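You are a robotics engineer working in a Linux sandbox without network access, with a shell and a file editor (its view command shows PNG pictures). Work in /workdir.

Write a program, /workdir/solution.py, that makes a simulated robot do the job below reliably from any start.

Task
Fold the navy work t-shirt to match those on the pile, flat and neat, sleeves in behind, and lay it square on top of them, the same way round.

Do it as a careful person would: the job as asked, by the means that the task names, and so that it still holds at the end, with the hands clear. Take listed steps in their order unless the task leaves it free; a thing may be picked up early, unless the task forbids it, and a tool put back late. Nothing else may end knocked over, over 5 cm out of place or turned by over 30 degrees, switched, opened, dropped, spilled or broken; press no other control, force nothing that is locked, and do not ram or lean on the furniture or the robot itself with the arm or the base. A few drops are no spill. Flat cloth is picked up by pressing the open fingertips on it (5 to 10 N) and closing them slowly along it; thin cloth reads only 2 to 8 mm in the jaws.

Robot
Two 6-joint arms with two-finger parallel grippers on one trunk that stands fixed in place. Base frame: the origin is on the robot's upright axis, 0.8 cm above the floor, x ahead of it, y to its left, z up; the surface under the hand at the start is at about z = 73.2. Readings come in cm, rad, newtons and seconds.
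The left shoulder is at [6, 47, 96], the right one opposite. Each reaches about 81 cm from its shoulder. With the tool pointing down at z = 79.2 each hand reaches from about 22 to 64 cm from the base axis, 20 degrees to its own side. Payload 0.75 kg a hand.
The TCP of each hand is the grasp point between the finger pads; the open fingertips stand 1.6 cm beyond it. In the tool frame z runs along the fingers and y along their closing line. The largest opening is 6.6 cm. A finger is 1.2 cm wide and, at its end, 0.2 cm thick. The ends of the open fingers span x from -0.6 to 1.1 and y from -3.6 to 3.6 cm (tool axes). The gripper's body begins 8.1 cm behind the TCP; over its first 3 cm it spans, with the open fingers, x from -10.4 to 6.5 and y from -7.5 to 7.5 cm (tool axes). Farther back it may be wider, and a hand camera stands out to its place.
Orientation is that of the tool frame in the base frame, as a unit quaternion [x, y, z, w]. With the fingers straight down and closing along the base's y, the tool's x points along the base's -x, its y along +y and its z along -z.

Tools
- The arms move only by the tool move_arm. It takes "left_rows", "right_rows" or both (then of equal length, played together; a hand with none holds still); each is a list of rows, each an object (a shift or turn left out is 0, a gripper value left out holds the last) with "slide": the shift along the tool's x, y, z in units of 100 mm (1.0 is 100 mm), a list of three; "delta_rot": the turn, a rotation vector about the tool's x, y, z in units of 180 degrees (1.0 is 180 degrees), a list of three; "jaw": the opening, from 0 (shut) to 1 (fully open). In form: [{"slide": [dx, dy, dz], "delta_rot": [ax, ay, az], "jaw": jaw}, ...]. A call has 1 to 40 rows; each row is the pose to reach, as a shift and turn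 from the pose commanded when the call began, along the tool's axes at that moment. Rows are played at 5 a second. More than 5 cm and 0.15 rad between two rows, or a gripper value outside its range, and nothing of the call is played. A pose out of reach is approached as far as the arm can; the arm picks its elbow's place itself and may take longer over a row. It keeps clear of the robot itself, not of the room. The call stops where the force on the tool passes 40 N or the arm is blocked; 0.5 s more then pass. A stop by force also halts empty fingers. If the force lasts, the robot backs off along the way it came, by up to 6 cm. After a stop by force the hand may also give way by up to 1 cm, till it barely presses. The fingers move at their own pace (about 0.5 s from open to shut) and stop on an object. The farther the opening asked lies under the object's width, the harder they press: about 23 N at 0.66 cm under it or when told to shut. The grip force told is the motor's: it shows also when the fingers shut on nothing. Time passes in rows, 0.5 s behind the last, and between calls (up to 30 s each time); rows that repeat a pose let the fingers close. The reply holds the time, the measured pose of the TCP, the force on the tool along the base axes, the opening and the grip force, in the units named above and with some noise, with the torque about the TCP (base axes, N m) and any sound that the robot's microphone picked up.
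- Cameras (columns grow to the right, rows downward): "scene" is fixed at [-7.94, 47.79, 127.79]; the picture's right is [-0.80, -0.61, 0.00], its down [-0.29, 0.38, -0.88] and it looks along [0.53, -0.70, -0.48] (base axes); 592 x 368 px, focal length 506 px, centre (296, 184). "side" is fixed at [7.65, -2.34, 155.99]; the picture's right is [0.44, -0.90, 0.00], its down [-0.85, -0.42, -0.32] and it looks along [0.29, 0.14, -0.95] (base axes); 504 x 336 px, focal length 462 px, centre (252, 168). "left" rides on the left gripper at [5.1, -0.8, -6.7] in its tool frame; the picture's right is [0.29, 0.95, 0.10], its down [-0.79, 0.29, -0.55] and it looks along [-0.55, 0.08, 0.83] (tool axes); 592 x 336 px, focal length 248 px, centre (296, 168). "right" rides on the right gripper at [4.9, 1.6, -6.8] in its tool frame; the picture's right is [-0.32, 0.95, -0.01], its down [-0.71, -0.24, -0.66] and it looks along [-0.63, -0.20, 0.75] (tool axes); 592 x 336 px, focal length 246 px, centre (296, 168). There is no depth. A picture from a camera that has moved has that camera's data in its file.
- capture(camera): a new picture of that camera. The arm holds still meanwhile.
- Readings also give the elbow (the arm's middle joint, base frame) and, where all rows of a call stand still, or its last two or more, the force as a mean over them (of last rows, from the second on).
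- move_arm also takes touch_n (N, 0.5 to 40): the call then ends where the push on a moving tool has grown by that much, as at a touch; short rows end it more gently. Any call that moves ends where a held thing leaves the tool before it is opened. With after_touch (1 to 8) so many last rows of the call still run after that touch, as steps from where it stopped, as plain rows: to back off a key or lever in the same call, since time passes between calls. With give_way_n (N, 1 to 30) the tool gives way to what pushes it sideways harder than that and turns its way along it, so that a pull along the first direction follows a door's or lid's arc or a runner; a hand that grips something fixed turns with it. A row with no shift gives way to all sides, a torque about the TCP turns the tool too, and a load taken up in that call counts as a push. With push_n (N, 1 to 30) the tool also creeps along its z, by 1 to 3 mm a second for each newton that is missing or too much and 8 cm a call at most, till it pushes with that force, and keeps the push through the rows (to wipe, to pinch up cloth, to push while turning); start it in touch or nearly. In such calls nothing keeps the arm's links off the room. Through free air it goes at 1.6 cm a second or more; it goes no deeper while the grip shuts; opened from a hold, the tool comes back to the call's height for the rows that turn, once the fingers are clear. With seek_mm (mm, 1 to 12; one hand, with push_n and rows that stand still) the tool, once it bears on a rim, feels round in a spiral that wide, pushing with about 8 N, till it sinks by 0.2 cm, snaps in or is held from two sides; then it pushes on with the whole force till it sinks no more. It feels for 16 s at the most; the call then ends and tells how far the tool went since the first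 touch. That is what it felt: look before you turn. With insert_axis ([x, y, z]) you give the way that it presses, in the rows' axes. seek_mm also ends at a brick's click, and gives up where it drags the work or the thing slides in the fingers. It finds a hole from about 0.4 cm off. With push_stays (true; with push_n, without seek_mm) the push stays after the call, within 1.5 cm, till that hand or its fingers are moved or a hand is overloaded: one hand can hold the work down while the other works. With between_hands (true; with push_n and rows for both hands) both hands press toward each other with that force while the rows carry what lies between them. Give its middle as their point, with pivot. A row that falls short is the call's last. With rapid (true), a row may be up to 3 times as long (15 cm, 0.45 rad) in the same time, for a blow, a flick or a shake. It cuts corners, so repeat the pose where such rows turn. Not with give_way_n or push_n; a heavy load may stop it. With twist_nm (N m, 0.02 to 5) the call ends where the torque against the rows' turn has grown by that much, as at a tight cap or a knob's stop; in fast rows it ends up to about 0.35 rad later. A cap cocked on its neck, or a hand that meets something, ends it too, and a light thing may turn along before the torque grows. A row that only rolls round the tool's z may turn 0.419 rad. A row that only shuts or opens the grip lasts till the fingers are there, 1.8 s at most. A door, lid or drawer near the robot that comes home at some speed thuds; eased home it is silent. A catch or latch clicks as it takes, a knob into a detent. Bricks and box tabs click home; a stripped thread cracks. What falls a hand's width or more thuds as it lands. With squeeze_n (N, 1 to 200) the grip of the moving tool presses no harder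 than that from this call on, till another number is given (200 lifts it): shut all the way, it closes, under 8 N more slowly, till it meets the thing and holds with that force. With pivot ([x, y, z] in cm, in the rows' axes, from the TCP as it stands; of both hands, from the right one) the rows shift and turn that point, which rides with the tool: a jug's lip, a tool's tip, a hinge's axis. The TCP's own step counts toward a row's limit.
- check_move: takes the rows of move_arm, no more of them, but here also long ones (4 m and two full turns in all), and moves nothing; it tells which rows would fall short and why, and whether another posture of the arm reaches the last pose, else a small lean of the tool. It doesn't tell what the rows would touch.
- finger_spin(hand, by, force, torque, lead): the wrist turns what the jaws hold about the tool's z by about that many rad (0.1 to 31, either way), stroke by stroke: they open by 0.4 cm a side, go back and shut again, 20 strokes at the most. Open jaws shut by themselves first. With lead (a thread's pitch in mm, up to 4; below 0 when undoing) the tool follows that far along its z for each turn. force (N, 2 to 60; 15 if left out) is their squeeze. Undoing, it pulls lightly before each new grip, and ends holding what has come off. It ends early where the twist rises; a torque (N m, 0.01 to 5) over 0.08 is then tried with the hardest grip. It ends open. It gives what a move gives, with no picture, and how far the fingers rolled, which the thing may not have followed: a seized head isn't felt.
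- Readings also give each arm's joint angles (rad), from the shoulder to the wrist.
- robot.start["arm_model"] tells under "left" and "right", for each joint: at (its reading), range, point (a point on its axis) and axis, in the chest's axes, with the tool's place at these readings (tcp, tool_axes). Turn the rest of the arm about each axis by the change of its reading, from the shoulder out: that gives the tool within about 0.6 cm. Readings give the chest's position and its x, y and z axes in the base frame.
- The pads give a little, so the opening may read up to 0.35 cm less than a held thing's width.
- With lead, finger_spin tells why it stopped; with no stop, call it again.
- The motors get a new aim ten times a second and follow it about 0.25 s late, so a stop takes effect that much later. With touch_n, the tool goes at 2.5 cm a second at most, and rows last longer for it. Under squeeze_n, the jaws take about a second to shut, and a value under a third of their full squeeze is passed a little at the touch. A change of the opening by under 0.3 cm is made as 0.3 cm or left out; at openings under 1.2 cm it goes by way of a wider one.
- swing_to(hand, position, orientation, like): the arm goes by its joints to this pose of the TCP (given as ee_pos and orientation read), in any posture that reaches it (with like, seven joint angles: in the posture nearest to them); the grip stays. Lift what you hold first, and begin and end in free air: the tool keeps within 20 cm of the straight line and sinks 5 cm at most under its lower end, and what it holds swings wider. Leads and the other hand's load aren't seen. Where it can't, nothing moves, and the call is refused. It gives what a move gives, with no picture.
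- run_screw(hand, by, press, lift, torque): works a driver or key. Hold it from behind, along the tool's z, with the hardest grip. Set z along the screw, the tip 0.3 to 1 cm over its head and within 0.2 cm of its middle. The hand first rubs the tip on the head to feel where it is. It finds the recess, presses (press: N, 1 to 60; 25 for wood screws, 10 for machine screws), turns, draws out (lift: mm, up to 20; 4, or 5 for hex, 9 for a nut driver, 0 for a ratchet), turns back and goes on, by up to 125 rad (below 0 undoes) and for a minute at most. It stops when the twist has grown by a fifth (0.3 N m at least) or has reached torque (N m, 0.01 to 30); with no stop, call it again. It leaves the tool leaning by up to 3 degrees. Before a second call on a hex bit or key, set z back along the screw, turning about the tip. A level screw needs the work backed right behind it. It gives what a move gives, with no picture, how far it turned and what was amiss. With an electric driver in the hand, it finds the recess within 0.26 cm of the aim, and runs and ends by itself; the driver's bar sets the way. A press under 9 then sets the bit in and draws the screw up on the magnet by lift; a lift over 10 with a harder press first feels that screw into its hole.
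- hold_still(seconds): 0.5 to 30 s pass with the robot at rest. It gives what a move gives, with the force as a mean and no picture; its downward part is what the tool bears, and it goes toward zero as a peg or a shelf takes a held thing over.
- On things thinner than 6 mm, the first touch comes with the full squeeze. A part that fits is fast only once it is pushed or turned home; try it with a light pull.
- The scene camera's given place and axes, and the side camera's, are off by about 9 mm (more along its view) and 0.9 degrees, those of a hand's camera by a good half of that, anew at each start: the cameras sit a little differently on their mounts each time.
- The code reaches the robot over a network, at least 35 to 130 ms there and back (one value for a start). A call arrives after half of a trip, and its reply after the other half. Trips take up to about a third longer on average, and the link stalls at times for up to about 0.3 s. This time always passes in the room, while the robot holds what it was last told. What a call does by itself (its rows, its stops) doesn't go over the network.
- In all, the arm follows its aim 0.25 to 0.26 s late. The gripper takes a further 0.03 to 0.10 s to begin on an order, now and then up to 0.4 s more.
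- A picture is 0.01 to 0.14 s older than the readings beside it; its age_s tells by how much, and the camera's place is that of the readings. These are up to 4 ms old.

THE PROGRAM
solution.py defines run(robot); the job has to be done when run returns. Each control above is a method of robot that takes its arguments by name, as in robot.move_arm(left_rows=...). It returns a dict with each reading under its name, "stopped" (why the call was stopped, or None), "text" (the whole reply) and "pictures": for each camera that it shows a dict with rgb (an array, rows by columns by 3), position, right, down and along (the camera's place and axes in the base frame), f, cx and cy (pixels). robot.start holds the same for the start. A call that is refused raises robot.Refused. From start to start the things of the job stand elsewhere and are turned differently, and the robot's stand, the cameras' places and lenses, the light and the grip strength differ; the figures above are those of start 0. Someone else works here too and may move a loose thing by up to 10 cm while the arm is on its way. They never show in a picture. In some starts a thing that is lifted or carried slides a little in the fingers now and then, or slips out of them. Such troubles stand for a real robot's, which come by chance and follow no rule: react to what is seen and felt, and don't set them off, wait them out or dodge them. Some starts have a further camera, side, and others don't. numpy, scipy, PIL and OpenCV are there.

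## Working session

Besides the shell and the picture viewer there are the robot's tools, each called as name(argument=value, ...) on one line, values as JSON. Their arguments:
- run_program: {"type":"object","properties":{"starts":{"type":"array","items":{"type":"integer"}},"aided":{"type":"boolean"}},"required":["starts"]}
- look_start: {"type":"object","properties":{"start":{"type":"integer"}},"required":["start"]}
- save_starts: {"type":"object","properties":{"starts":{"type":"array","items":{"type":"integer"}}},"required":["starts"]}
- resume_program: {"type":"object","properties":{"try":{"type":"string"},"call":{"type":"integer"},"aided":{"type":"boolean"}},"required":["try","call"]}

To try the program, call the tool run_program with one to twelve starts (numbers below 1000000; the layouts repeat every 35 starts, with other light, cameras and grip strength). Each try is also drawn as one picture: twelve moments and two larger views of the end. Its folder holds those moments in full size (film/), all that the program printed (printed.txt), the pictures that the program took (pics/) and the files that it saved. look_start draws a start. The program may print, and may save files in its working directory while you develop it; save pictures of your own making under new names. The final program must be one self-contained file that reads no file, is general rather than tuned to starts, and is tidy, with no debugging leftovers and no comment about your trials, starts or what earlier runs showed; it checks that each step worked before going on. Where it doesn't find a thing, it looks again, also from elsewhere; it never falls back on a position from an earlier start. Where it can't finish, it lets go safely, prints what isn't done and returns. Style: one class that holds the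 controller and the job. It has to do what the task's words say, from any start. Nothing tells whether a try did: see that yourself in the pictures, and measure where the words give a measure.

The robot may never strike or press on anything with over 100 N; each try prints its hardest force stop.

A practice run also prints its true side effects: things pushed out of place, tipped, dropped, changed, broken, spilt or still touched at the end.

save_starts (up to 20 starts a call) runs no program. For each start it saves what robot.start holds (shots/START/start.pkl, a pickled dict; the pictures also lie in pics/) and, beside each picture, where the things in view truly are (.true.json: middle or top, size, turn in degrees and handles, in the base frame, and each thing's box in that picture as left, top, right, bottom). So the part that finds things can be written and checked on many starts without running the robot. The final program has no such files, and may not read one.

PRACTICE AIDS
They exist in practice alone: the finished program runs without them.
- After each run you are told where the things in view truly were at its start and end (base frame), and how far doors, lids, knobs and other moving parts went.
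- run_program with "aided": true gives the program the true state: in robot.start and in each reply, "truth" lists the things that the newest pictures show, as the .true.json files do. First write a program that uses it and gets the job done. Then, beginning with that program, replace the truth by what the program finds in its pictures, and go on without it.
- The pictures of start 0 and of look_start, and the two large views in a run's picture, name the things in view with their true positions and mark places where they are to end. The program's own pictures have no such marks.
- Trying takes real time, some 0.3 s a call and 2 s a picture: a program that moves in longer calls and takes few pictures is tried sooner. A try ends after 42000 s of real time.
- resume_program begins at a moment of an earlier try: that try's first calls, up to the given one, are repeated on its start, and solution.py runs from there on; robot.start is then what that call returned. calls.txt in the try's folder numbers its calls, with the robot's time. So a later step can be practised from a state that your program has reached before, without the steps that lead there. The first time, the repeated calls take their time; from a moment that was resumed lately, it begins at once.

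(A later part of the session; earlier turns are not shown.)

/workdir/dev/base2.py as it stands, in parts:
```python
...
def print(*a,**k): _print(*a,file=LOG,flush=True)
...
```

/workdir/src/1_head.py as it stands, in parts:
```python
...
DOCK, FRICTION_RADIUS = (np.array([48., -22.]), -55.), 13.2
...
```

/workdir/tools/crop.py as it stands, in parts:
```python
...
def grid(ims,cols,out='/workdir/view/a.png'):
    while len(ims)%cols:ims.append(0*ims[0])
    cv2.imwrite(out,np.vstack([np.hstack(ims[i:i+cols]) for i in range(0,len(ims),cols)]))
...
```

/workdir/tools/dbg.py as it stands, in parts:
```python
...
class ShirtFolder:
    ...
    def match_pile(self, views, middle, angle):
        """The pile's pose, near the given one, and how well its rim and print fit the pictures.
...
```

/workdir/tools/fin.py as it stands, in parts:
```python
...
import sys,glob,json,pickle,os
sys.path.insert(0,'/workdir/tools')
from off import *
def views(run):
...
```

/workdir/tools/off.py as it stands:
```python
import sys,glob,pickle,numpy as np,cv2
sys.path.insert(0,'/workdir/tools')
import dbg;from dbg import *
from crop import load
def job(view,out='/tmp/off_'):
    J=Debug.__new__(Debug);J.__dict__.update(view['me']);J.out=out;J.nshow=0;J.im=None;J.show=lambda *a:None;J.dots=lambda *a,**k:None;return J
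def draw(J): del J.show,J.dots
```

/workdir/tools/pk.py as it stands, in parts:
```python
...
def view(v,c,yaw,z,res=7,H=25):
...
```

View /workdir/view/a.png

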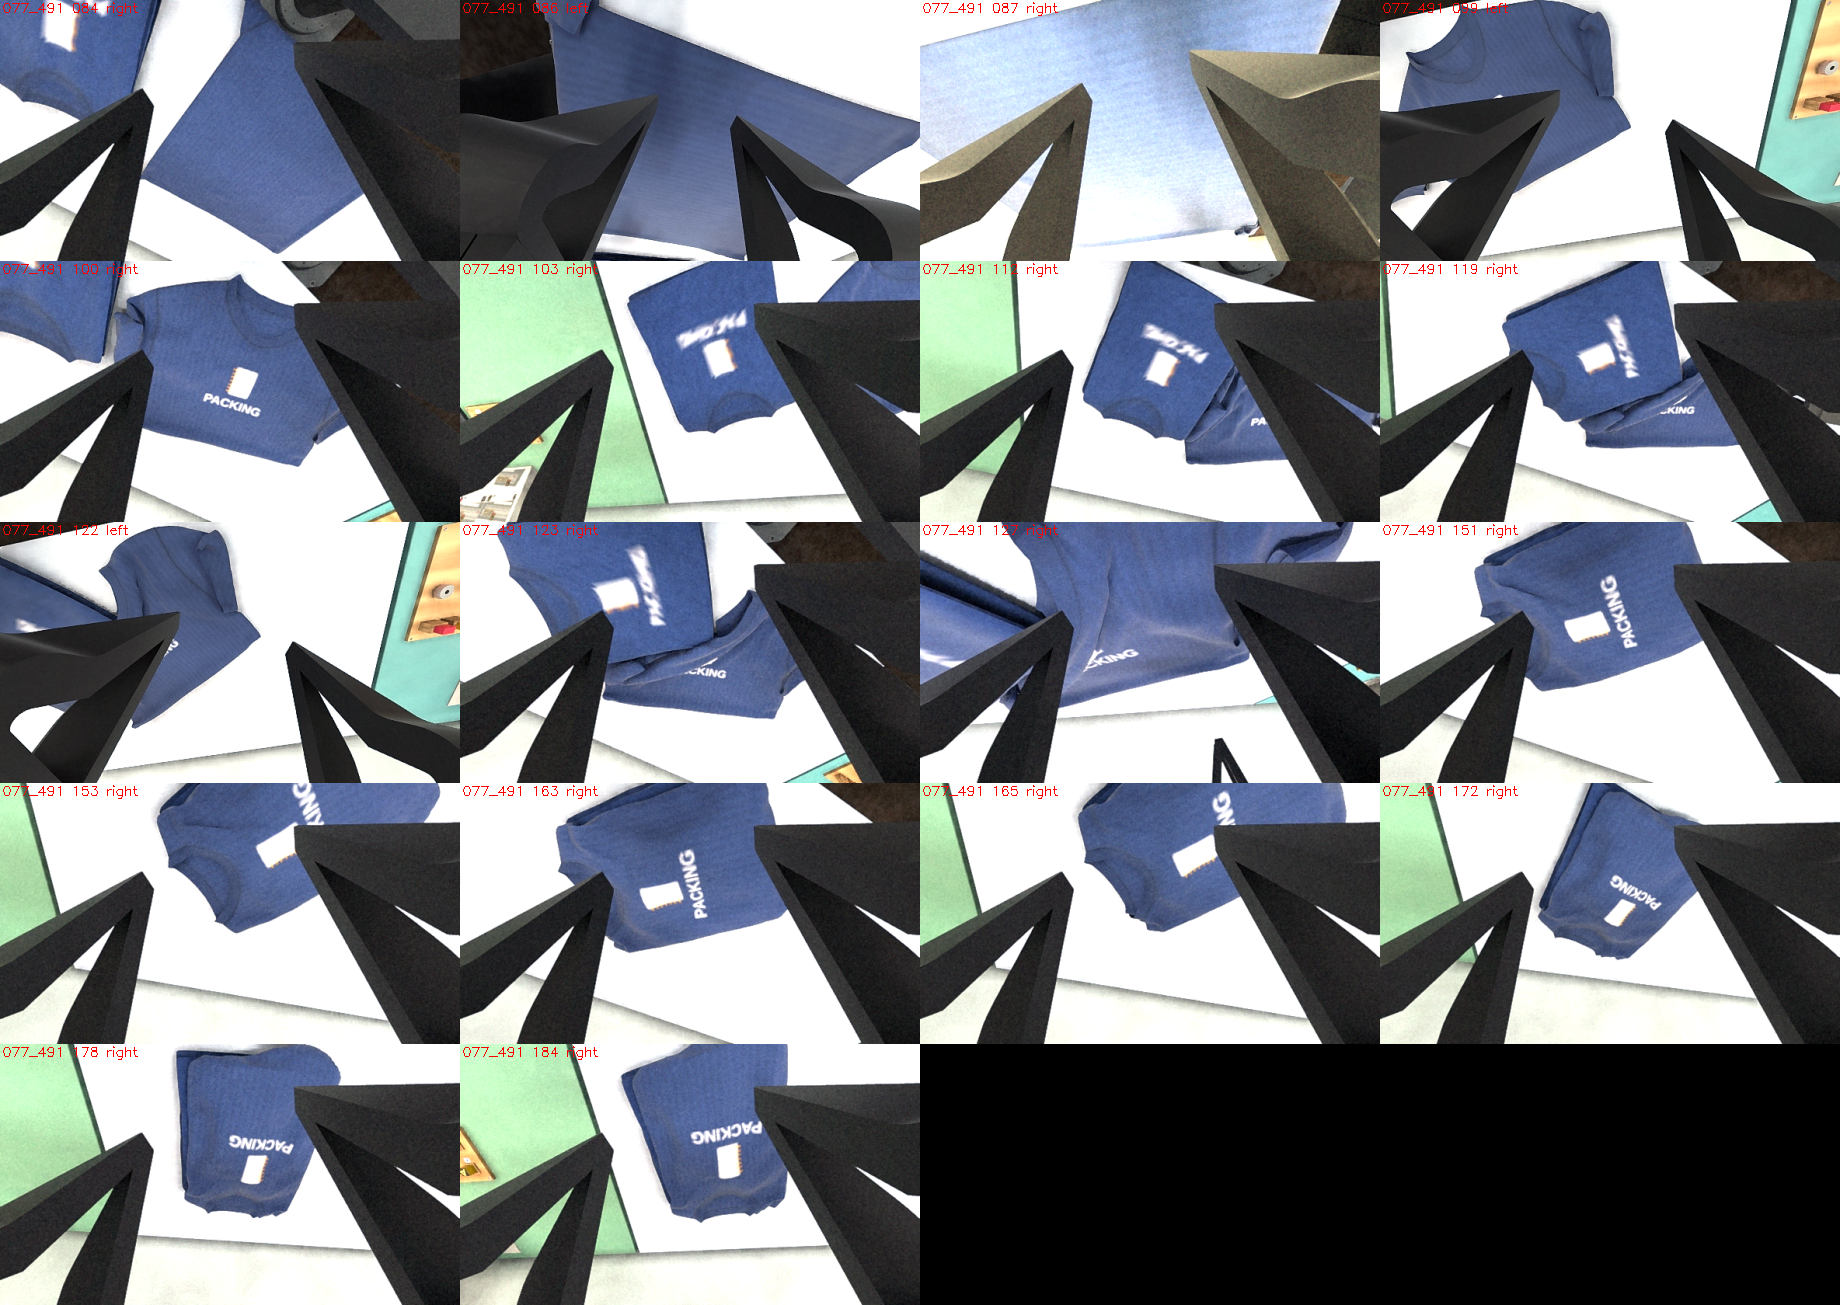

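```bash
cd /workdir && cat src/1_head.py src/4_find.py
```

```text
"""Folds a crumpled t-shirt like those on the pile and lays it square on top of them.

Lengths are in cm and headings in degrees, in the base frame; heights count from the table top.
"""
import itertools

import cv2
import numpy as np
from scipy import ndimage
from scipy.optimize import least_squares
from scipy.spatial.transform import Rotation

# The robot: arm lengths, the beam that carries the arms, and points round a gripper (tool axes, from the finger tips).
HANDS = ('left', 'right')
SIDE = {'left': 1, 'right': -1}
SHOULDER = {'left': np.array([6., 47., 96.]), 'right': np.array([6., -47., 96.])}
UPPER, FORE, WRIST, TIP, ELBOW_OFFSET, REACH = 30.59, 30.0, 19.98, 1.6, 0.197, 59.2
BEAM_X, BEAM_Z = 18.2, 87.2
HULL = np.array([*itertools.product((-10.4, -2, 6.5), (-7.5, 0, 7.5), (-9.7, -12.7)),
                 *itertools.product((-4, 4), (-4, 4), (-17, -21.6))])
FINGERS = np.array([(0, side * (3.6 + 0.4 * back), -back) for side in (-1, 1) for back in (2.5, 5, 7.5)])
UP = np.array([0., 0., 1.])

# Likely size of the errors that calibration finds. Arm: joint zeros, joint give, camera mount. Fixed camera: its pose.
ARM_DOUBT = np.r_[np.radians([.5, .5, .7, 2.5, 1.5, 3, .4, .4, 1.5, 1, .4, .4, .4]), .3, .3, .3]
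FIXED_DOUBT = np.diag([.01, .01, .01, .8, .8, .8])
ERRORS = {'left': slice(0, 16), 'right': slice(16, 32), 'scene': slice(32, 38), 'side': slice(38, 44)}

# Where the left hand's finger tips are for a first look at the table, the right one's opposite: x, y, z, yaw, lean.
OUTLOOKS = ((35, 35, 116.4, -45., 0.), (42, 30, 114.4, -90., 0.), (42, 20, 104.4, -90., 15.),
            (34, 12, 104.4, 0., 15.), (39.5, 8, 93.5, 0., 20.), (41.5, 40, 108.4, 0., 15.))

# The chart, a view of the table from straight above: its columns run along x, its rows along y.
CELL, ORIGIN, CHART = 0.2, np.array([6., -80.]), (440, 750)

# The shirt, lying flat: its width, its collar's width, and how far the fold across is from the hem.
HEM, COLLAR, HEM_TO_FOLD = 46.5, 14., 30.3

# The pile: its pose while the shirt is folded onto it, and the radius at which its friction acts when it turns.
DOCK, FRICTION_RADIUS = (np.array([48., -22.]), -55.), 13.2


class Setback(Exception):
    """A step has not worked."""


class Slipped(Setback):
    """A hand has lost the shirt."""


class Moved(Setback):
    """The shirt no longer lies as the last pictures showed it."""


def unit(v):
    return np.asarray(v, float) / max(np.linalg.norm(v), 1e-9)


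def heading(angle):
    return np.array([np.cos(np.radians(angle)), np.sin(np.radians(angle))])


def bearing(v):
    return np.degrees(np.arctan2(v[1], v[0]))


def wrap(angle):
    return (angle + 180) % 360 - 180


def offset(point, angle, ahead, left=0.):
    """The place so far ahead and to the left of point, for someone who faces along angle."""
    return np.asarray(point[:2], float) + ahead * heading(angle) + left * heading(angle + 90)


def arc(start, end, share):
    """The pose at that share of the steady shift and turn from one pose, a (place, heading), to another."""
    shift, turn = end[0] - start[0], end[1] - start[1]
    chord = share * np.sinc(share * turn / 360) / np.sinc(turn / 360) * np.linalg.norm(shift)
    return offset(start[0], bearing(shift) + (share - 1) * turn / 2, chord), start[1] + share * turn


def local(points, place, angle):
    """How far points lie ahead and to the left of a place, for someone who faces along angle."""
    return (np.asarray(points) - place) @ np.array([heading(angle), heading(angle + 90)]).T


def disk(radius):
    size = 2 * int(round(radius / CELL)) + 1
    return cv2.getStructuringElement(cv2.MORPH_ELLIPSE, (size, size))


def places(mask):
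    """Where the set cells of a chart lie."""
    return ORIGIN + CELL * np.argwhere(mask)[:, ::-1]


def sample(chart, points):
    """What a chart holds at these places."""
    cells = np.clip(np.rint((np.asarray(points) - ORIGIN) / CELL).astype(int), 0, np.array(CHART) - 1)
    return chart[cells[..., 1], cells[..., 0]]


def attitude(yaw, lean=0., toward=0.):
    """Tool axes: fingers down, turned by yaw, then leaned with the tips toward a bearing."""
    lean, toward = np.radians(lean), np.radians(toward)
    tilt = np.stack([lean * np.sin(toward), -lean * np.cos(toward), 0 * lean * toward], -1)
    turn = Rotation.from_rotvec(tilt) * Rotation.from_euler('z', yaw, degrees=True)
    return turn.as_matrix() @ np.diag([-1., 1., -1.])


def arm_shape(hand, tip, along):
    """For tools that point along these ways: wrist from the shoulder, upper arm's angle from upright, forearm's way."""
    wrist = tip - (WRIST + TIP) * along - SHOULDER[hand]
    span, out = np.linalg.norm(wrist, axis=1), np.hypot(wrist[:, 0], wrist[:, 1])
    bend = np.arccos(np.clip((span ** 2 - UPPER ** 2 - FORE ** 2) / (2 * UPPER * FORE), -1, 1))
    upper = np.arctan2(out, wrist[:, 2]) - np.arctan2(FORE * np.sin(bend), UPPER + FORE * np.cos(bend))
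    return wrist, upper, np.c_[(np.sin(upper + bend) / out)[:, None] * wrist[:, :2], np.cos(upper + bend)]


def strain(hand, tip, axes, floor, reach=REACH):
    """How far each attitude is from being usable with the finger tips at tip; 0 where it is."""
    wrist, upper, fore = arm_shape(hand, tip, axes[:, :, 2])
    pitch = np.arccos(np.clip((fore * axes[:, :, 2]).sum(1), -1, 1))
    hull = tip + np.einsum('nij,kj->nki', axes, np.r_[HULL, FINGERS])
    beam = np.minimum(BEAM_X - hull[..., 0], BEAM_Z - hull[..., 2]).max(1)
    over = [np.linalg.norm(wrist, axis=1) - reach, 20 * (upper - ELBOW_OFFSET - 1.17), 10 * (pitch - 2.08), beam,
            floor + 2.0 - hull[:, :len(HULL), 2].min(1)]
    return np.maximum(over, 0).sum(0)


def posture(hand, tip, yaw, floor, level=False):
    """The least leaning attitude that reaches tip, and its strain. level keeps both fingers equally high."""
    if level:
        lean = np.arange(-40., 48.)
        toward, cost = np.full(len(lean), float(yaw)), abs(lean)
    else:
        lean, side = (g.ravel() for g in np.meshgrid(np.arange(0., 110., 2.), np.arange(-180., 180., 15.)))
        toward = bearing(tip - SHOULDER[hand]) + side
        cost = lean * (1 + abs(side) / 300)
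    axes = attitude(yaw, lean, toward)
    bad = strain(hand, tip, axes, floor, REACH - 1 if level else REACH)
    best = np.argmin(1e4 * bad + cost)
    return axes[best], bad[best]


def levers(hand, tip, axes, point):
    """How each of an arm's errors turns (rows 0 to 2) and shifts (rows 3 to 5) a point that rides on its tool."""
    (wrist,), _, (fore,) = arm_shape(hand, tip, axes[None, :, 2])
    across = unit(np.cross(UP, wrist))
    pitch = np.cross(fore, axes[:, 2])
    pitch = unit(pitch * np.sign(pitch @ across) + 0.05 * across)
    hinges = np.array([UP, across, across, fore, pitch, axes[:, 2]])
    pivots = SHOULDER[hand] + np.array([0 * UP, 0 * UP, wrist - FORE * fore, wrist, wrist, wrist])
    joints = np.hstack([hinges, np.cross(hinges, point - pivots)]).T
    load = np.cross(hinges, tip - pivots)[:, 2] / [1, 50, 40, 10, 10, 1]
    return np.hstack([joints, (joints * load)[:, 1:5], np.kron(np.eye(2), axes)]) * ARM_DOUBT


    # ---------------------------------------------------------------- finding

    def find_edge(self, views):
        """The table's near edge, as x over y."""
        cloth, bare, _ = self.chart(views, 0)
        top = cv2.morphologyEx(np.uint8(cloth | bare), cv2.MORPH_CLOSE, disk(1))
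        line = self.outline(cv2.morphologyEx(top, cv2.MORPH_OPEN, disk(3)))
        ys = [y for y in range(-40, 41, 2) if np.any(abs(line[:, 1] - y) < 0.5)]
        near = np.float32([(line[abs(line[:, 1] - y) < 0.5, 0].min(), y) for y in ys])
        dx, dy, x, y = cv2.fitLine(near, cv2.DIST_L1, 0, 0.01, 0.01).ravel()
        return np.poly1d([dx / dy, x - y * dx / dy])

    @staticmethod
    def badge(marks):
        """The middle of the largest solid patch of print, if there is one."""
        labels, count = ndimage.label(cv2.morphologyEx(np.uint8(marks), cv2.MORPH_OPEN, disk(1.6)))
        return places(max((labels == k + 1 for k in range(count)), key=np.sum)).mean(0) if count else None

    def measure_pile(self, views):
        """Finds the pile, the printed patch that is all but a rectangle, and takes its measures."""
        cloth, _, marks = self.chart(views, 2.5)
        for patch in self.patches(cloth):
            points, badge = places(patch), self.badge(marks & patch)
            middle, size, angle = cv2.minAreaRect(np.float32(points))
            if badge is None or len(points) * CELL ** 2 < 0.82 * np.prod(size) or not 1.1 < max(size) / min(size) < 1.6:
                continue
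            angle += 90 * (size[0] < size[1])
            angle += 180 * ((places(marks & patch).mean(0) - badge) @ heading(angle) > 0)
            band = abs((points - middle) @ heading(angle)) < 10
            self.size = np.array([max(size), band.sum() * CELL ** 2 / 20])
            self.pile = np.array(middle), wrap(angle)
            log('pile', self.pile, self.size, local(badge, *self.pile))  #D
            return
        raise Setback('the pile is not in sight')

    def learn_print(self, views, top):
        """Notes how high the pile's top is, and where the print lies on it."""
        spots = local(places(self.chart(views, top)[2])[::7], *self.pile)
        self.top, self.print = top, spots[np.all(abs(spots) < self.size / 2 - 3, 1)]

    @staticmethod
    def match(terms, middle, angle, spin=2.):
        """The pose, near the given one, at which sets of points cover most of their charts, and that sum of shares."""
        terms = [(cv2.GaussianBlur(np.float32(chart), (0, 0), 2), points) for chart, points in terms]
        for step, count in ((0.8, 18), (0.15, 8)):
            grid = middle + step * np.array(list(itertools.product(range(-count, count + 1), repeat=2)))
            fits = []
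            for a in angle + spin * step * np.arange(-count, count + 1):
                turn = np.array([heading(a), heading(a + 90)])
                score = sum(sample(chart, grid[:, None] + points @ turn).mean(1) for chart, points in terms)
                fits.append((score.max(), a, grid[score.argmax()]))
            fit, angle, middle = max(fits, key=lambda f: f[0])
        return middle, angle, fit

    def free_rim(self, cloth, bare, pose):
        """The outline of the cloth where bare table adjoins it, as seen from a pose."""
        line = self.outline(cloth)
        return local(line[sample(cv2.dilate(np.uint8(bare), disk(1)), line) > 0], *pose)

    def slant(self, line):
        """By how much the straight edges in an outline of the pile are turned against its axes."""
        line = line[(abs((abs(line) - self.size / 2).max(1)) < 2.5) & (line[:, 0] < self.size[0] / 2 - 5)]
        chords = line[int(5 / CELL):] - line[:-int(5 / CELL)]
        turns = wrap(4 * bearing(chords.T)) / 4
        turns = turns[(abs(turns) < 12) & (np.linalg.norm(chords, axis=1) < 5.1)]
        return np.median(turns) if len(turns) > 50 else 0.

    def match_pile(self, views, middle, angle):
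        """The pile's pose, near the given one, and how well its rim and print fit the pictures.

        The print alone then tells its place more closely, and its straight edges its heading.
        """
        (cloth, bare, _), marks = self.chart(views, self.top - 1.2), self.chart(views, self.top)[2]
        t = np.linspace(-0.85, 0.85, 12)
        rim = np.concatenate([np.c_[t, 0 * t + s][:, ::d] for s in (-1, 1) for d in (1, -1)])
        outward = np.trunc(rim)
        rim = rim * self.size / 2
        collar = outward[:, 0] > 0
        inner = np.r_[rim - outward * np.where(collar, 4.5, 0.6)[:, None], rim * 0.5]
        terms = [(bare, rim + outward * 0.6), (cloth - 2. * bare - 1, inner), (marks, self.print)]
        *pose, fit = self.match(terms, middle, angle)
        *closer, share = self.match(terms[2:], *pose, 0.7)
        self.note = pose, share  #D
        if share > 0.6:
            pose = closer[0], closer[1] + self.slant(self.free_rim(cloth, bare, closer))
        return *pose, fit

    def beside_pile(self, cloth, margin=2.):
        """A chart of cloth without the pile."""
        corners = [offset(*self.pile, *((self.size / 2 + margin) * s)) for s in ((1, 1), (1, -1), (-1, -1), (-1, 1))]
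        labels, _ = ndimage.label(cv2.fillConvexPoly(np.uint8(cloth), np.int32((corners - ORIGIN) / CELL), 0))
        return labels == 1 + np.bincount(labels.ravel(), minlength=2)[1:].argmax()

    def hem_corners(self, views, guess, strung_out):
        """The corners of the hem, for each hand its own. Those of a heap lie toward the robot, far apart.

        Those of a shirt that has been strung out by one of them lie near the guess.
        """
        cloth, bare, _ = self.chart(views)
        line = self.outline(self.beside_pile(cloth))
        x, y = places(np.ones_like(bare)).T
        corners = line[self.corners(line, bare | (x < self.edge(y) + 0.5).reshape(bare.shape), 42)]
        self.dots(corners, (0, 255, 255)); self.dots(guess.values(), (255, 0, 255))  #D

        def fits(left, right):
            if strung_out:
                return (np.linalg.norm(left - right) > HEM - 9
                        and max(np.linalg.norm(left - guess['left']), np.linalg.norm(right - guess['right'])) < 14)
            along = bearing(left - right)
            return abs(along - 90) < 70 and max(local(line, left, along)[:, 1]) < 6

        pairs = [(a, b) for a, b in itertools.permutations(corners, 2)
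                 if HEM / 2 < np.linalg.norm(a - b) < HEM + 2 and fits(a, b)]
        if not pairs:
            raise Setback('the corners of the hem are not in sight')
        return dict(zip(HANDS, min(pairs, key=lambda pair: sum(p[0] - self.edge(p[1]) for p in pair)
                                   - 0.7 * np.linalg.norm(pair[0] - pair[1]))))

    def waist(self, views, corners):
        """On the shirt laid with its hem flat: where the fold across meets each side. corners are guesses."""
        cloth, bare, _ = self.chart(views)
        shirt = self.beside_pile(cloth, 0.5)
        rim = np.array([(0, y) for y in np.arange(-0.9, 1, 0.1)]
                       + [(-x, y) for x in np.arange(0.05, 1, 0.1) for y in (-1, 1)])
        outer, inner = (rim * (HEM_TO_FOLD, HEM / 2 + gap) + (gap, 0) for gap in (1.5, -2))
        middle, axis = (corners['left'] + corners['right']) / 2, bearing(corners['left'] - corners['right']) - 90
        middle, _, fit = self.match([(bare, outer), (shirt, inner)], middle, axis, 0.7)
        log('waist fit %.2f' % fit, middle - (corners['left'] + corners['right']) / 2)  #D
        line, ends = self.outline(shirt), {}
        for h in HANDS:
            ahead, out = (local(line, middle, axis) * (1, SIDE[h]) - (0, HEM / 2)).T
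            hem = ahead[(abs(ahead) < 6) & (abs(out + 5.5) < 3)]
            side = out[(abs(ahead + HEM_TO_FOLD - 5) < 5) & (abs(out) < 7)]
            if fit < 1.4 or min(len(hem), len(side)) < 15:
                raise Setback('the lower half of the shirt does not lie flat')
            ends[h] = offset(middle, axis, np.median(hem) - HEM_TO_FOLD, (HEM / 2 + np.median(side) - 2.2) * SIDE[h])
        self.dots(ends.values())  #D
        return ends

    def shoulder(self, views, neck, axis):
        """On the shirt folded in half: where the left fold starts, near the shoulder. neck and axis are guesses."""
        cloth, bare, marks = self.chart(views)
        shirt = self.beside_pile(cloth, 0.5)
        middle, angle, fit = self.match([(marks & shirt, self.print)], offset(neck, axis, 18), axis + 180, 0.7)
        if fit < 0.3:
            raise Setback('the print is not in sight')
        line = self.outline(shirt)
        tip = offset(middle, angle, self.size[0] / 2 + 0.5, -COLLAR / 2)
        tips = [p for p in line[self.corners(line, bare, 30)] if np.linalg.norm(p - tip) < 4]
        log('shoulder: print', middle, 'axis %.1f fit %.2f' % (angle - 180, fit), 'tips', [local(p, middle, angle) for p in tips])  #D
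        tip = min(tips, key=lambda p: np.linalg.norm(p - tip), default=tip)
        axis = bearing(middle - tip) + np.degrees(np.arctan(COLLAR / (self.size[0] + 1)))
        spot = offset(tip, axis, 8, (self.size[1] - COLLAR) / 2 - 0.3)
        self.dots([middle, tip, spot]); log('shoulder: tip', tip, 'axis %.1f' % axis, spot)  #D
        return spot

    def fold_end(self, views, corner):
        """On the shirt folded in half: where the left fold ends, near the far edge. corner is a guess."""
        cloth, bare, _ = self.chart(views)
        line = self.outline(cloth)
        ends = [k for k in self.corners(line, bare, 17) if np.linalg.norm(line[k] - corner) < 12]
        if not ends:
            raise Setback('the corner of the fold is not in sight')
        end = max(ends, key=lambda k: line[k] @ heading(55))
        fold = line.take(range(end, end - int(20 / CELL), -1), 0, mode='wrap')
        k = np.argmax(np.linalg.norm(fold - line[end], axis=1) > (HEM - self.size[1]) / 2 + 1.7)
        spot = offset(fold[k], bearing(fold[k + 25] - fold[k - 25]) + 90, -1.2)
        self.dots([line[end], spot]); log('fold end', line[end], spot)  #D
        return spot
```

```bash
cd /workdir && cat src/2_motion.py src/9_debug.py; sed -n 95,169p src/3_vision.py
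```

```text
class ShirtFolder:
    """The controller and the job."""

    def __init__(self, robot):
        self.robot = robot
        self.state = dict(robot.start)
        self.errors = np.zeros(ERRORS['side'].stop)
        self.sent = {h: self.reading(h) for h in HANDS}
        self.aim = dict(self.sent)
        self.yaw = dict.fromkeys(HANDS, 0.)
        self.table = 74.
        self.edge = self.size = self.print = self.height = self.top = self.home = self.pile = None

    # ---------------------------------------------------------------- moving

    def reading(self, hand):
        """The finger tips and the tool's axes as the motors tell them."""
        axes = Rotation.from_quat(self.state[hand + '_orientation']).as_matrix()
        return np.array(self.state[hand + '_ee_pos']) + TIP * axes[:, 2], axes

    def amend(self, hand, pose, sign):
        """Turns a pose as read into the true one (sign 1), or a true one into what to ask for (sign -1)."""
        tip, axes = pose
        change = sign * levers(hand, tip, axes, tip)[:, :10] @ self.errors[ERRORS[hand]][:10]
        return tip + change[3:], Rotation.from_rotvec(change[:3]).as_matrix() @ axes

    def tip(self, hand):
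        return self.amend(hand, self.reading(hand), 1)[0]

    def lag(self, hand):
        return self.aim[hand][0] - self.tip(hand)

    def grip(self, hand):
        return self.state[hand + '_gripper_width'], self.state[hand + '_grip_force']

    def holds(self, hand, least=0.04):
        width, force = self.grip(hand)
        return least < width < 1.2 and force > 1.5

    def easy_yaw(self, hand, place, yaw):
        """The yaw nearest to the given one with which both fingers reach down to a place."""
        tip, yaws = np.r_[place, self.table - 0.5], yaw + np.arange(-60., 61., 3.)
        return min(yaws, key=lambda a: 1e3 * posture(hand, tip, a, self.table, True)[1] + abs(a - yaw))

    def swing(self, hand, tip, axes, yaw):
        """Takes an empty hand through free air to a pose."""
        pose = self.amend(hand, (np.array(tip, float), axes), -1)
        self.state.update(self.robot.swing_to(hand=hand, position=(pose[0] - TIP * pose[1][:, 2]).tolist(),
                                              orientation=Rotation.from_matrix(pose[1]).as_quat().tolist()))
        self.sent[hand], self.aim[hand], self.yaw[hand] = pose, (np.array(tip, float), axes), yaw
        self.arrived([hand])

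    def arrived(self, hands):
        """Raises a setback if the last move was stopped, or has fallen well short."""
        self.rep('move', hands)  #D
        why = self.state['stopped'] or next((k for k in self.state if 'out of reach' in k), None)
        if not why:
            return
        near = max(np.linalg.norm(self.lag(hand)) for hand in hands) < 3
        self.state = {k: v for k, v in self.state.items() if 'out of reach' not in k}
        for hand in HANDS if self.state['stopped'] else hands:
            self.sent[hand] = self.reading(hand)
            self.aim[hand] = self.amend(hand, self.sent[hand], 1)
        if self.state['stopped'] or not near:
            raise (Slipped if 'left the tool' in why else Setback)(f'a move ended early ({why})')

    def glide(self, goals, step=4.5, jaw=None, hold=0, **options):
        """Moves along straight lines, step a row. goals: for each hand equally many (finger tips, tool axes)."""
        paths = {h: [self.sent[h]] for h in goals}
        for poses in zip(*goals.values()):
            ends = {h: self.amend(h, pose, -1) for h, pose in zip(goals, poses)}
            moves = {h: (tip - paths[h][-1][0], Rotation.from_matrix(axes @ paths[h][-1][1].T).as_rotvec())
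                     for h, (tip, axes) in ends.items()}
            count = 1 + int(max(max(np.linalg.norm(shift) / step, np.linalg.norm(turn) / 0.14) - 0.02
                                for shift, turn in moves.values()))
            for h, (shift, turn) in moves.items():
                tip, axes = paths[h][-1]
                paths[h] += [(tip + t * shift, Rotation.from_rotvec(t * turn).as_matrix() @ axes)
                             for t in np.arange(1, count + 1) / count]
        paths = {h: path[1:] + path[-1:] * hold for h, path in paths.items()}
        self.aim.update({h: poses[-1] for h, poses in goals.items()})
        grip = {} if jaw is None else {'jaw': float(jaw)}
        for first in range(0, max(map(len, paths.values())), 40):
            rows = {}
            for h, path in paths.items():
                (tip0, axes0), part = self.sent[h], path[first:first + 40]
                rows[h + '_rows'] = [
                    {'slide': (axes0.T @ (tip - tip0 - TIP * (axes - axes0)[:, 2]) / 10).tolist(),
                     'delta_rot': (Rotation.from_matrix(axes0.T @ axes).as_rotvec() / np.pi).tolist(), **grip}
                    for tip, axes in part]
            self.state.update(self.robot.move_arm(**rows, **options))
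            self.sent.update({h: path[:first + 40][-1] for h, path in paths.items()})
            self.arrived(list(goals))

    def go(self, ways, step=4.5, **options):
        """ways: for each hand equally many (x, y, height[, yaw]). The tools lean only as far as they must."""
        at = {h: np.r_[self.aim[h][0], self.yaw[h]] for h in ways}
        goals = {h: [] for h in ways}
        for points in zip(*ways.values()):
            ends = {h: np.r_[p, at[h][len(p):]] + [0, 0, self.table, 0] for h, p in zip(ways, points)}
            count = 1 + int(max(max(np.linalg.norm((ends[h] - at[h])[:3]) / (2 * step), abs(ends[h] - at[h])[3] / 45)
                                for h in ways))
            for h, t in itertools.product(ways, np.arange(1, count + 1) / count):
                *tip, yaw = at[h] + t * (ends[h] - at[h])
                goals[h].append((np.array(tip), posture(h, np.array(tip), yaw, self.table)[0]))
                if (b := strain(h, np.array(tip), goals[h][-1][1][None], self.table)[0]) > 0: log('  !! strain', h, np.array(tip), b)  #D
            at = ends
        for h in ways:
            self.yaw[h] = at[h][3]
        self.glide(goals, step, **options)

    def carry(self, ways, **options):
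        """Moves the hands that hold the shirt, and checks that they still do."""
        self.go(ways, **options)
        if not all(map(self.holds, ways)):
            raise Slipped('the shirt has slipped out of the fingers')

    def press(self, spots, height=0., jaw=0., level=True, force=5., views=None):
        """Sets the finger tips down on what lies at about that height. spots: for each hand (place, yaw).

        With the views that the spots were chosen from, it first makes sure that the cloth still lies as they show it.
        """
        poses, above = {}, {}
        for h, (place, yaw) in spots.items():
            tip = np.r_[place, self.table + height]
            axes, bad = posture(h, tip, yaw, self.table + height, level)
            if bad > 0.8:
                raise Setback(f'the {h} hand cannot reach {np.round(place)}')
            tip += UP * max(-1.1 * axes[2, 0], 0.6 * axes[2, 0])
            poses[h], self.yaw[h] = (tip, axes), yaw
            tip = tip + 3 * UP - 8 * axes[:, 2]
            above[h] = [(tip, posture(h, tip, yaw, self.table, level)[0])]
        self.glide(above, jaw=jaw)
        if views and self.has_moved(views, spots):
            raise Moved('the shirt keeps being moved')
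        self.glide({h: [(tip + 2 * UP, axes)] for h, (tip, axes) in poses.items()})
        free = {h: self.state[h + '_force'][2] for h in spots}
        poses = {h: (tip + self.lag(h) * [0.7, 0.7, 0], axes) for h, (tip, axes) in poses.items()}
        give = {h: min(1, (np.linalg.norm(spots[h][0] - SHOULDER[h][:2]) / 40) ** 2) for h in spots}
        deeper = {h: [(tip + d * UP, axes) for d in (1.6, 0.9, 0.45 - 0.3 * give[h])]
                  for h, (tip, axes) in poses.items()}
        for _ in range(16):
            try:
                self.glide(deeper)
            except Setback:
                if 'force' not in (self.state['stopped'] or ''):
                    raise
            lack = {h: force + free[h] - self.state[h + '_force'][2] for h in spots if self.lag(h)[2] > -0.9}
            deeper = {h: [(self.aim[h][0] - UP * give[h] * (0.25 + min(f, 6) / 15), self.aim[h][1])]
                      for h, f in lack.items() if f > 0}
            if not deeper:
                return
        raise Setback('the finger tips have met nothing')

    def tighten(self, hand):
        """Fingers may stop short of their full squeeze; asked for a little more, they go on to it."""
        force = self.grip(hand)[1]
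        if self.holds(hand) and force < 24:
            for squeeze in (force + 4, 200):
                self.glide({hand: [self.aim[hand]]}, jaw=0, squeeze_n=squeeze)
            log('TIGHT', hand, force, self.grip(hand))  #D

    def pinch(self, spots, views, opening, enough, inward=(0, 0)):
        """Pinches up flat cloth till the fingers hold enough of it, and tells where they did.

        spots: for each hand (place, yaw). enough: tells from width and force whether a hold is good.
        inward: the shift from one try to the next.
        """
        spots, wanting = dict(spots), list(spots)
        for more in (0, 1, 2):
            self.press({h: spots[h] for h in wanting}, jaw=min(1, opening + 0.2 * more), force=5 + 2 * more,
                       views=None if more else views)
            down = {h: self.aim[h] for h in wanting}
            self.glide({h: [down[h]] * 2 for h in wanting}, jaw=0, squeeze_n=18)
            self.glide({h: [(tip + d * UP, axes) for d in (0.2, 1, 3)] for h, (tip, axes) in down.items()},
                       jaw=0, squeeze_n=200)
            for h in wanting:
                self.tighten(h)
            log('PINCH', self.stage, more, {h: (self.state[h + '_gripper_width'], self.state[h + '_grip_force']) for h in wanting})  #D
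            wanting = [h for h in wanting if not (self.holds(h) and (more == 2 or enough(*self.grip(h))))]
            if not wanting:
                return {h: place for h, (place, _) in spots.items()}
            self.glide({h: [(down[h][0] + 1.5 * UP, down[h][1])] for h in wanting}, jaw=opening)
            for h in wanting:
                place = spots[h][0] + inward
                yaw = self.easy_yaw(h, place, spots[h][1])
                if posture(h, np.r_[place, self.table], yaw, self.table, True)[1] < 0.5:
                    spots[h] = place, yaw
        raise Setback('a pinch has caught no cloth')

    def let_go(self, ways, opening=0.45):
        """Opens the hands and lifts them off. ways: for each hand the level shift with which it leaves."""
        goals = {}
        for h, way in ways.items():
            tip, axes = self.aim[h]
            goals[h] = [(tip, axes), (tip + np.r_[0.5 * way, 0.6], axes)]
            goals[h] += [(p, posture(h, p, self.yaw[h], self.table)[0]) for p in tip + [(*way, 2.5), (*way, 8)]]
        self.glide(goals, jaw=opening)

    def feel(self, place, height):
        """The z of the surface at a place, by touch."""
        self.press({'right': (place, 0.)}, height + 0.6, jaw=0.2, level=False)
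        z = self.tip('right')[2]
        self.go({'right': [(*place, 14)]})
        return z



import os, pickle, time, traceback, json
np.set_printoptions(precision=2, suppress=True, linewidth=160)
LIVE = '/runs/' in os.getcwd() or 'mock' in os.getcwd()
LOG = open('log.txt', 'w') if LIVE else None
def log(*a): print(*a, file=LOG, flush=True)
START = int(os.getcwd().split('start')[-1].split('_')[0]) if 'start' in os.getcwd() else -1
_V = json.load(open('/workdir/src/var.json')) if os.path.exists('/workdir/src/var.json') else {}
VAR = {**_V.get('all', {}), **_V.get(str(START), {})}
def var(name, default): return VAR.get(name, default)


class Tap:
    def __init__(s, robot): s.r = robot; s.start = robot.start; s.Refused = robot.Refused; s.n = 0; s.things = {}; s.see(robot.start)
    def see(s, r):
        for t in sorted(r.get('truth') or [], key=lambda t: t.get('centre', [0, 0, 0])[2]): s.things[t['name'][:4]] = t
        low = sorted([t for t in r.get('truth') or [] if t['name'][:4] == 'fold'], key=lambda t: t['centre'][2])
        if len(low) > 1: s.things['low'] = low[0]
    def __getattr__(s, k):
        def f(**kw):
            r = getattr(s.r, k)(**kw); s.n += 1; s.see(r); return r
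        return f


class Debug(ShirtFolder):
    def __init__(s, robot):
        s.t0 = time.time(); s.views = []; s.nshow = 0; s.stage = ''; s.im = None; s.out = ''
        super().__init__(Tap(robot))
    def mark(s, name):
        s.stage = name; log(f'=== {name} t={s.state["time_s"]:.1f} real={time.time()-s.t0:.0f} #{s.robot.n}')
        if var('stop', '') == name: raise KeyboardInterrupt
    def rep(s, what, hands):
        o = f"[{time.time()-s.t0:5.0f} t={s.state['time_s']:.1f} #{s.robot.n}] {s.state['stopped'] or ''}"
        for h in hands:
            o += f" | {h[0]} {(s.tip(h)-s.table*UP).round(1)} e={(-s.lag(h)).round(1)} ln={np.degrees(np.arccos(min(1,-s.aim[h][1][2,2]))):.0f} F={np.round(s.state[h+'_force']).astype(int)} w={s.state[h+'_gripper_width']}/{s.state[h+'_grip_force']:.0f}"
        log(' '.join(o.split()))
    def keep(s, view, cam):
        view.update(cam=cam, n=s.robot.n, stage=s.stage, things=dict(s.robot.things))
        os.makedirs('v', exist_ok=True)
        pickle.dump(dict(view={k: v for k, v in view.items() if k != 'rgb'}, me={k: v for k, v in vars(s).items() if k not in ('robot', 'state', 'views', 'im')}), open(f'v/{s.robot.n:03d}_{cam}.pkl', 'wb'))
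    def spy(s, *cams):
        for c in cams or ('side',):
            if c in s.robot.start['pictures']: s.shoot(c)
    def truth(s, shirt=1):
        t = s.robot.things.get('navy', {}) if shirt else {}; p = s.robot.things.get('fold', {})
        log('truth', *[f'{k}={t[k]}'.replace(', ', ',') for k in t if k not in ('name', 'box')], 'pile', p.get('centre'), p.get('yaw', -90) + 90, 'low', *s.robot.things.get('low', {}).get('centre', ()), s.robot.things.get('low', {}).get('yaw', -90) + 90)
    def show(s, views, height, cloth, light):
        S = W = 0
        for v in views[-4:]:
            im = s.flatten(v, np.float32(v['rgb']), height); n, l = s.colours(v, height)
            if l.sum() < 50: continue
            w = (n | l) / (1 + (((np.indices(n.shape)[::-1].transpose(1, 2, 0) * CELL + ORIGIN - v['position'][:2]) ** 2).sum(2) / 200)) ** 6 + 1e-9 * (im.sum(2) > 0)
            S = S + im / np.median(im[l][::9], 0) * w[..., None]; W = W + w
        im = np.uint8(255 * np.clip(1.5 * S / (W + 1e-20)[..., None], 0, 1))[..., ::-1].copy()
        im[cloth & ~ndimage.binary_erosion(cloth)] = (0, 200, 0)
        s.im = im; s.nshow += 1; s.dots([])
    def dots(s, pts, colour=(0, 0, 255), closed=False):
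        P = [tuple(np.rint((np.asarray(p)[:2] - ORIGIN) / CELL).astype(int).tolist()) for p in pts]
        if closed: cv2.polylines(s.im, [np.array(P)], True, colour, 1)
        else:
            for p in P: cv2.circle(s.im, p, 2, colour, -1)
        cv2.imwrite(f'{s.out}c{s.nshow:02d}_{s.stage}.png', s.im.transpose(1, 0, 2)[::-1, ::-1])


def run(robot):
    job = Debug(robot); log('VAR', VAR)
    try: job.run()
    except KeyboardInterrupt: pass
    except Exception: log(traceback.format_exc()); raise
        rays = np.c_[spots, np.full(len(spots), self.table + 3)] - view['position']
        return spots, rays / np.linalg.norm(rays, axis=1)[:, None], np.sqrt(looks / looks.sum(1)[:, None])

    def calibrate(self, views):
        """Finds the errors of arms and cameras, and a first table height, by making the views' rays meet.

        Tells whether they do.
        """
        found = [(i, marks) for i, marks in enumerate(map(self.landmarks, views)) if marks]
        pairs = []
        for (i, (spots_i, rays_i, looks_i)), (j, (spots_j, rays_j, looks_j)) in itertools.combinations(found, 2):
            unlike = np.sqrt(np.maximum(2 - 2 * looks_i @ looks_j.T, 0))
            unlike[np.linalg.norm(spots_i[:, None] - spots_j, axis=2) > 14] = 9
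            match, (best, second) = unlike.argmin(1), np.sort(unlike, 1)[:, :2].T
            good = np.flatnonzero((best < np.minimum(0.78 * second, 0.5)) & (best == unlike.min(0)[match]))
            if len(good) >= 6:
                pairs += [(i, j, rays_i[k], rays_j[match[k]]) for k in good[::max(1, len(good) // 30)]]
        if len(pairs) < 200:
            return False
        i, j, rays_i, rays_j = map(np.array, zip(*pairs))
        effects, cameras = np.array([v['levers'] for v in views]), np.array([v['position'] for v in views])

        def meet(errors):
            change = effects @ errors
            turns, eyes = Rotation.from_rotvec(change[:, :3]), cameras + change[:, 3:]
            a, b, base = turns[i].apply(rays_i), turns[j].apply(rays_j), eyes[j] - eyes[i]
            normal, off_a, off_b = np.cross(a, b), np.cross(base, a), np.cross(base, b)
            miss = (normal * base).sum(1) / np.sqrt((off_a ** 2 + off_b ** 2).sum(1))
            return miss, eyes[i, 2] + a[:, 2] * (off_b * normal).sum(1) / (normal ** 2).sum(1)

        def costs(errors, scale):
            miss = meet(errors)[0] / scale
            return np.r_[np.sign(miss) * np.sqrt(2 * np.log1p(miss ** 2 / 2)), errors]

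        errors = np.zeros_like(self.errors)
        for scale in (0.05, 0.015, 0.004):
            errors = least_squares(costs, errors, args=(scale,), max_nfev=25).x
        miss, z = meet(errors)
        log('calibrated', len(miss), 'inliers %.2f' % np.mean(abs(miss) < 0.008))  #D
        if np.mean(abs(miss) < 0.008) < 0.75:
            return False
        self.errors, self.table = errors, np.percentile(z[abs(miss) < 0.005], 10) - 0.6
        self.aim = {h: self.amend(h, self.sent[h], 1) for h in HANDS}
        return True

    @staticmethod
    def outline(mask):
        """The border of the largest patch of a chart, counterclockwise, a point each CELL."""
        contours = cv2.findContours(np.uint8(mask), cv2.RETR_EXTERNAL, cv2.CHAIN_APPROX_NONE)[0]
        border = max(contours, key=cv2.contourArea, default=())
        if len(border) < 200:
            raise Setback('the cloth is not in sight')
        line = ORIGIN + CELL * border[::1 if cv2.contourArea(border, True) > 0 else -1, 0]
        line = ndimage.gaussian_filter1d(line, 1, axis=0, mode='wrap')
        run = np.r_[0, np.cumsum(np.linalg.norm(np.diff(line, axis=0), axis=1))]
        return np.transpose([np.interp(np.arange(0, run[-1], CELL), run, c) for c in line.T])

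    @staticmethod
    def corners(line, bare, least):
        """The indices at which an outline turns outward by at least that angle, with bare table round it."""
        span = int(1.6 / CELL)
        before, after = line - np.roll(line, span, 0), np.roll(line, -span, 0) - line
        turn = wrap(bearing(after.T) - bearing(before.T))
        peaks = np.flatnonzero((turn > least) & (turn == ndimage.maximum_filter1d(turn, 2 * span, mode='wrap')))
        clear = sample(cv2.dilate(np.uint8(bare), disk(1.4)), line)
        return [k for k in peaks if clear.take(range(k - span, k + span), mode='wrap').mean() > 0.85]

    @staticmethod
    def patches(cloth):
        """The separate things in a chart of cloth, also where they touch, the largest first."""
        cores, count = ndimage.label(ndimage.distance_transform_edt(cloth) > 9 / CELL)
        nearest = ndimage.distance_transform_edt(cores == 0, return_distances=False, return_indices=True)
        owner = cores[tuple(nearest)] * ndimage.binary_propagation(cores, mask=cloth)
        return sorted((owner == k + 1 for k in range(count)), key=np.sum, reverse=True)
```

```bash
cd /workdir && cat > tools/finchk.py <<'EOF'
# finchk.py RUN_START:dockpic:pic,pic,... : top views in the docked pile's frame
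import sys
sys.path.insert(0,'/workdir/tools')
from fin import *
import pk;from crop import grid
dbg.log=lambda *a:None
ims=[]
for a in sys.argv[2:]:
    r,d,ps=a.split(':');J,V=views(r.replace('_','_start'));N={v['n']:v for v in V}
    m,an,f=J.match_pile([N[int(d)]],*DOCK);print(r,m,an,f,J.size)
    for p in ps.split(','):
        v=N[int(p)];v['me']={'errors':J.errors}
        im=pk.view(v,m,an,J.table+(3.7 if int(p)<=int(d)+9 else 5.2));cv2.putText(im,r+' '+p,(2,12),0,0.45,(0,0,255),1);ims.append(im)
grid(ims,int(sys.argv[1]))
EOF
python3 tools/finchk.py 5 077_486:123:123,160,162,172,174 077_491:119:119,151,153,163,165 077_494:125:125,167,169,179,181 077_492:125:125,158,160
```

```text
077_486 [ 46.1  -20.25] -52.62993406302953 1.1733855 [35.5  27.48]
077_491 [ 49.45 -21.05] -46.639455756590294 1.1713096 [36.51 27.98]
077_494 [ 47.05 -20.4 ] -57.612535966208924 1.188189 [35.67 27.61]
077_492 [ 49.6 -22.3] -46.55555261427702 1.1008937 [35.69 27.58]
```

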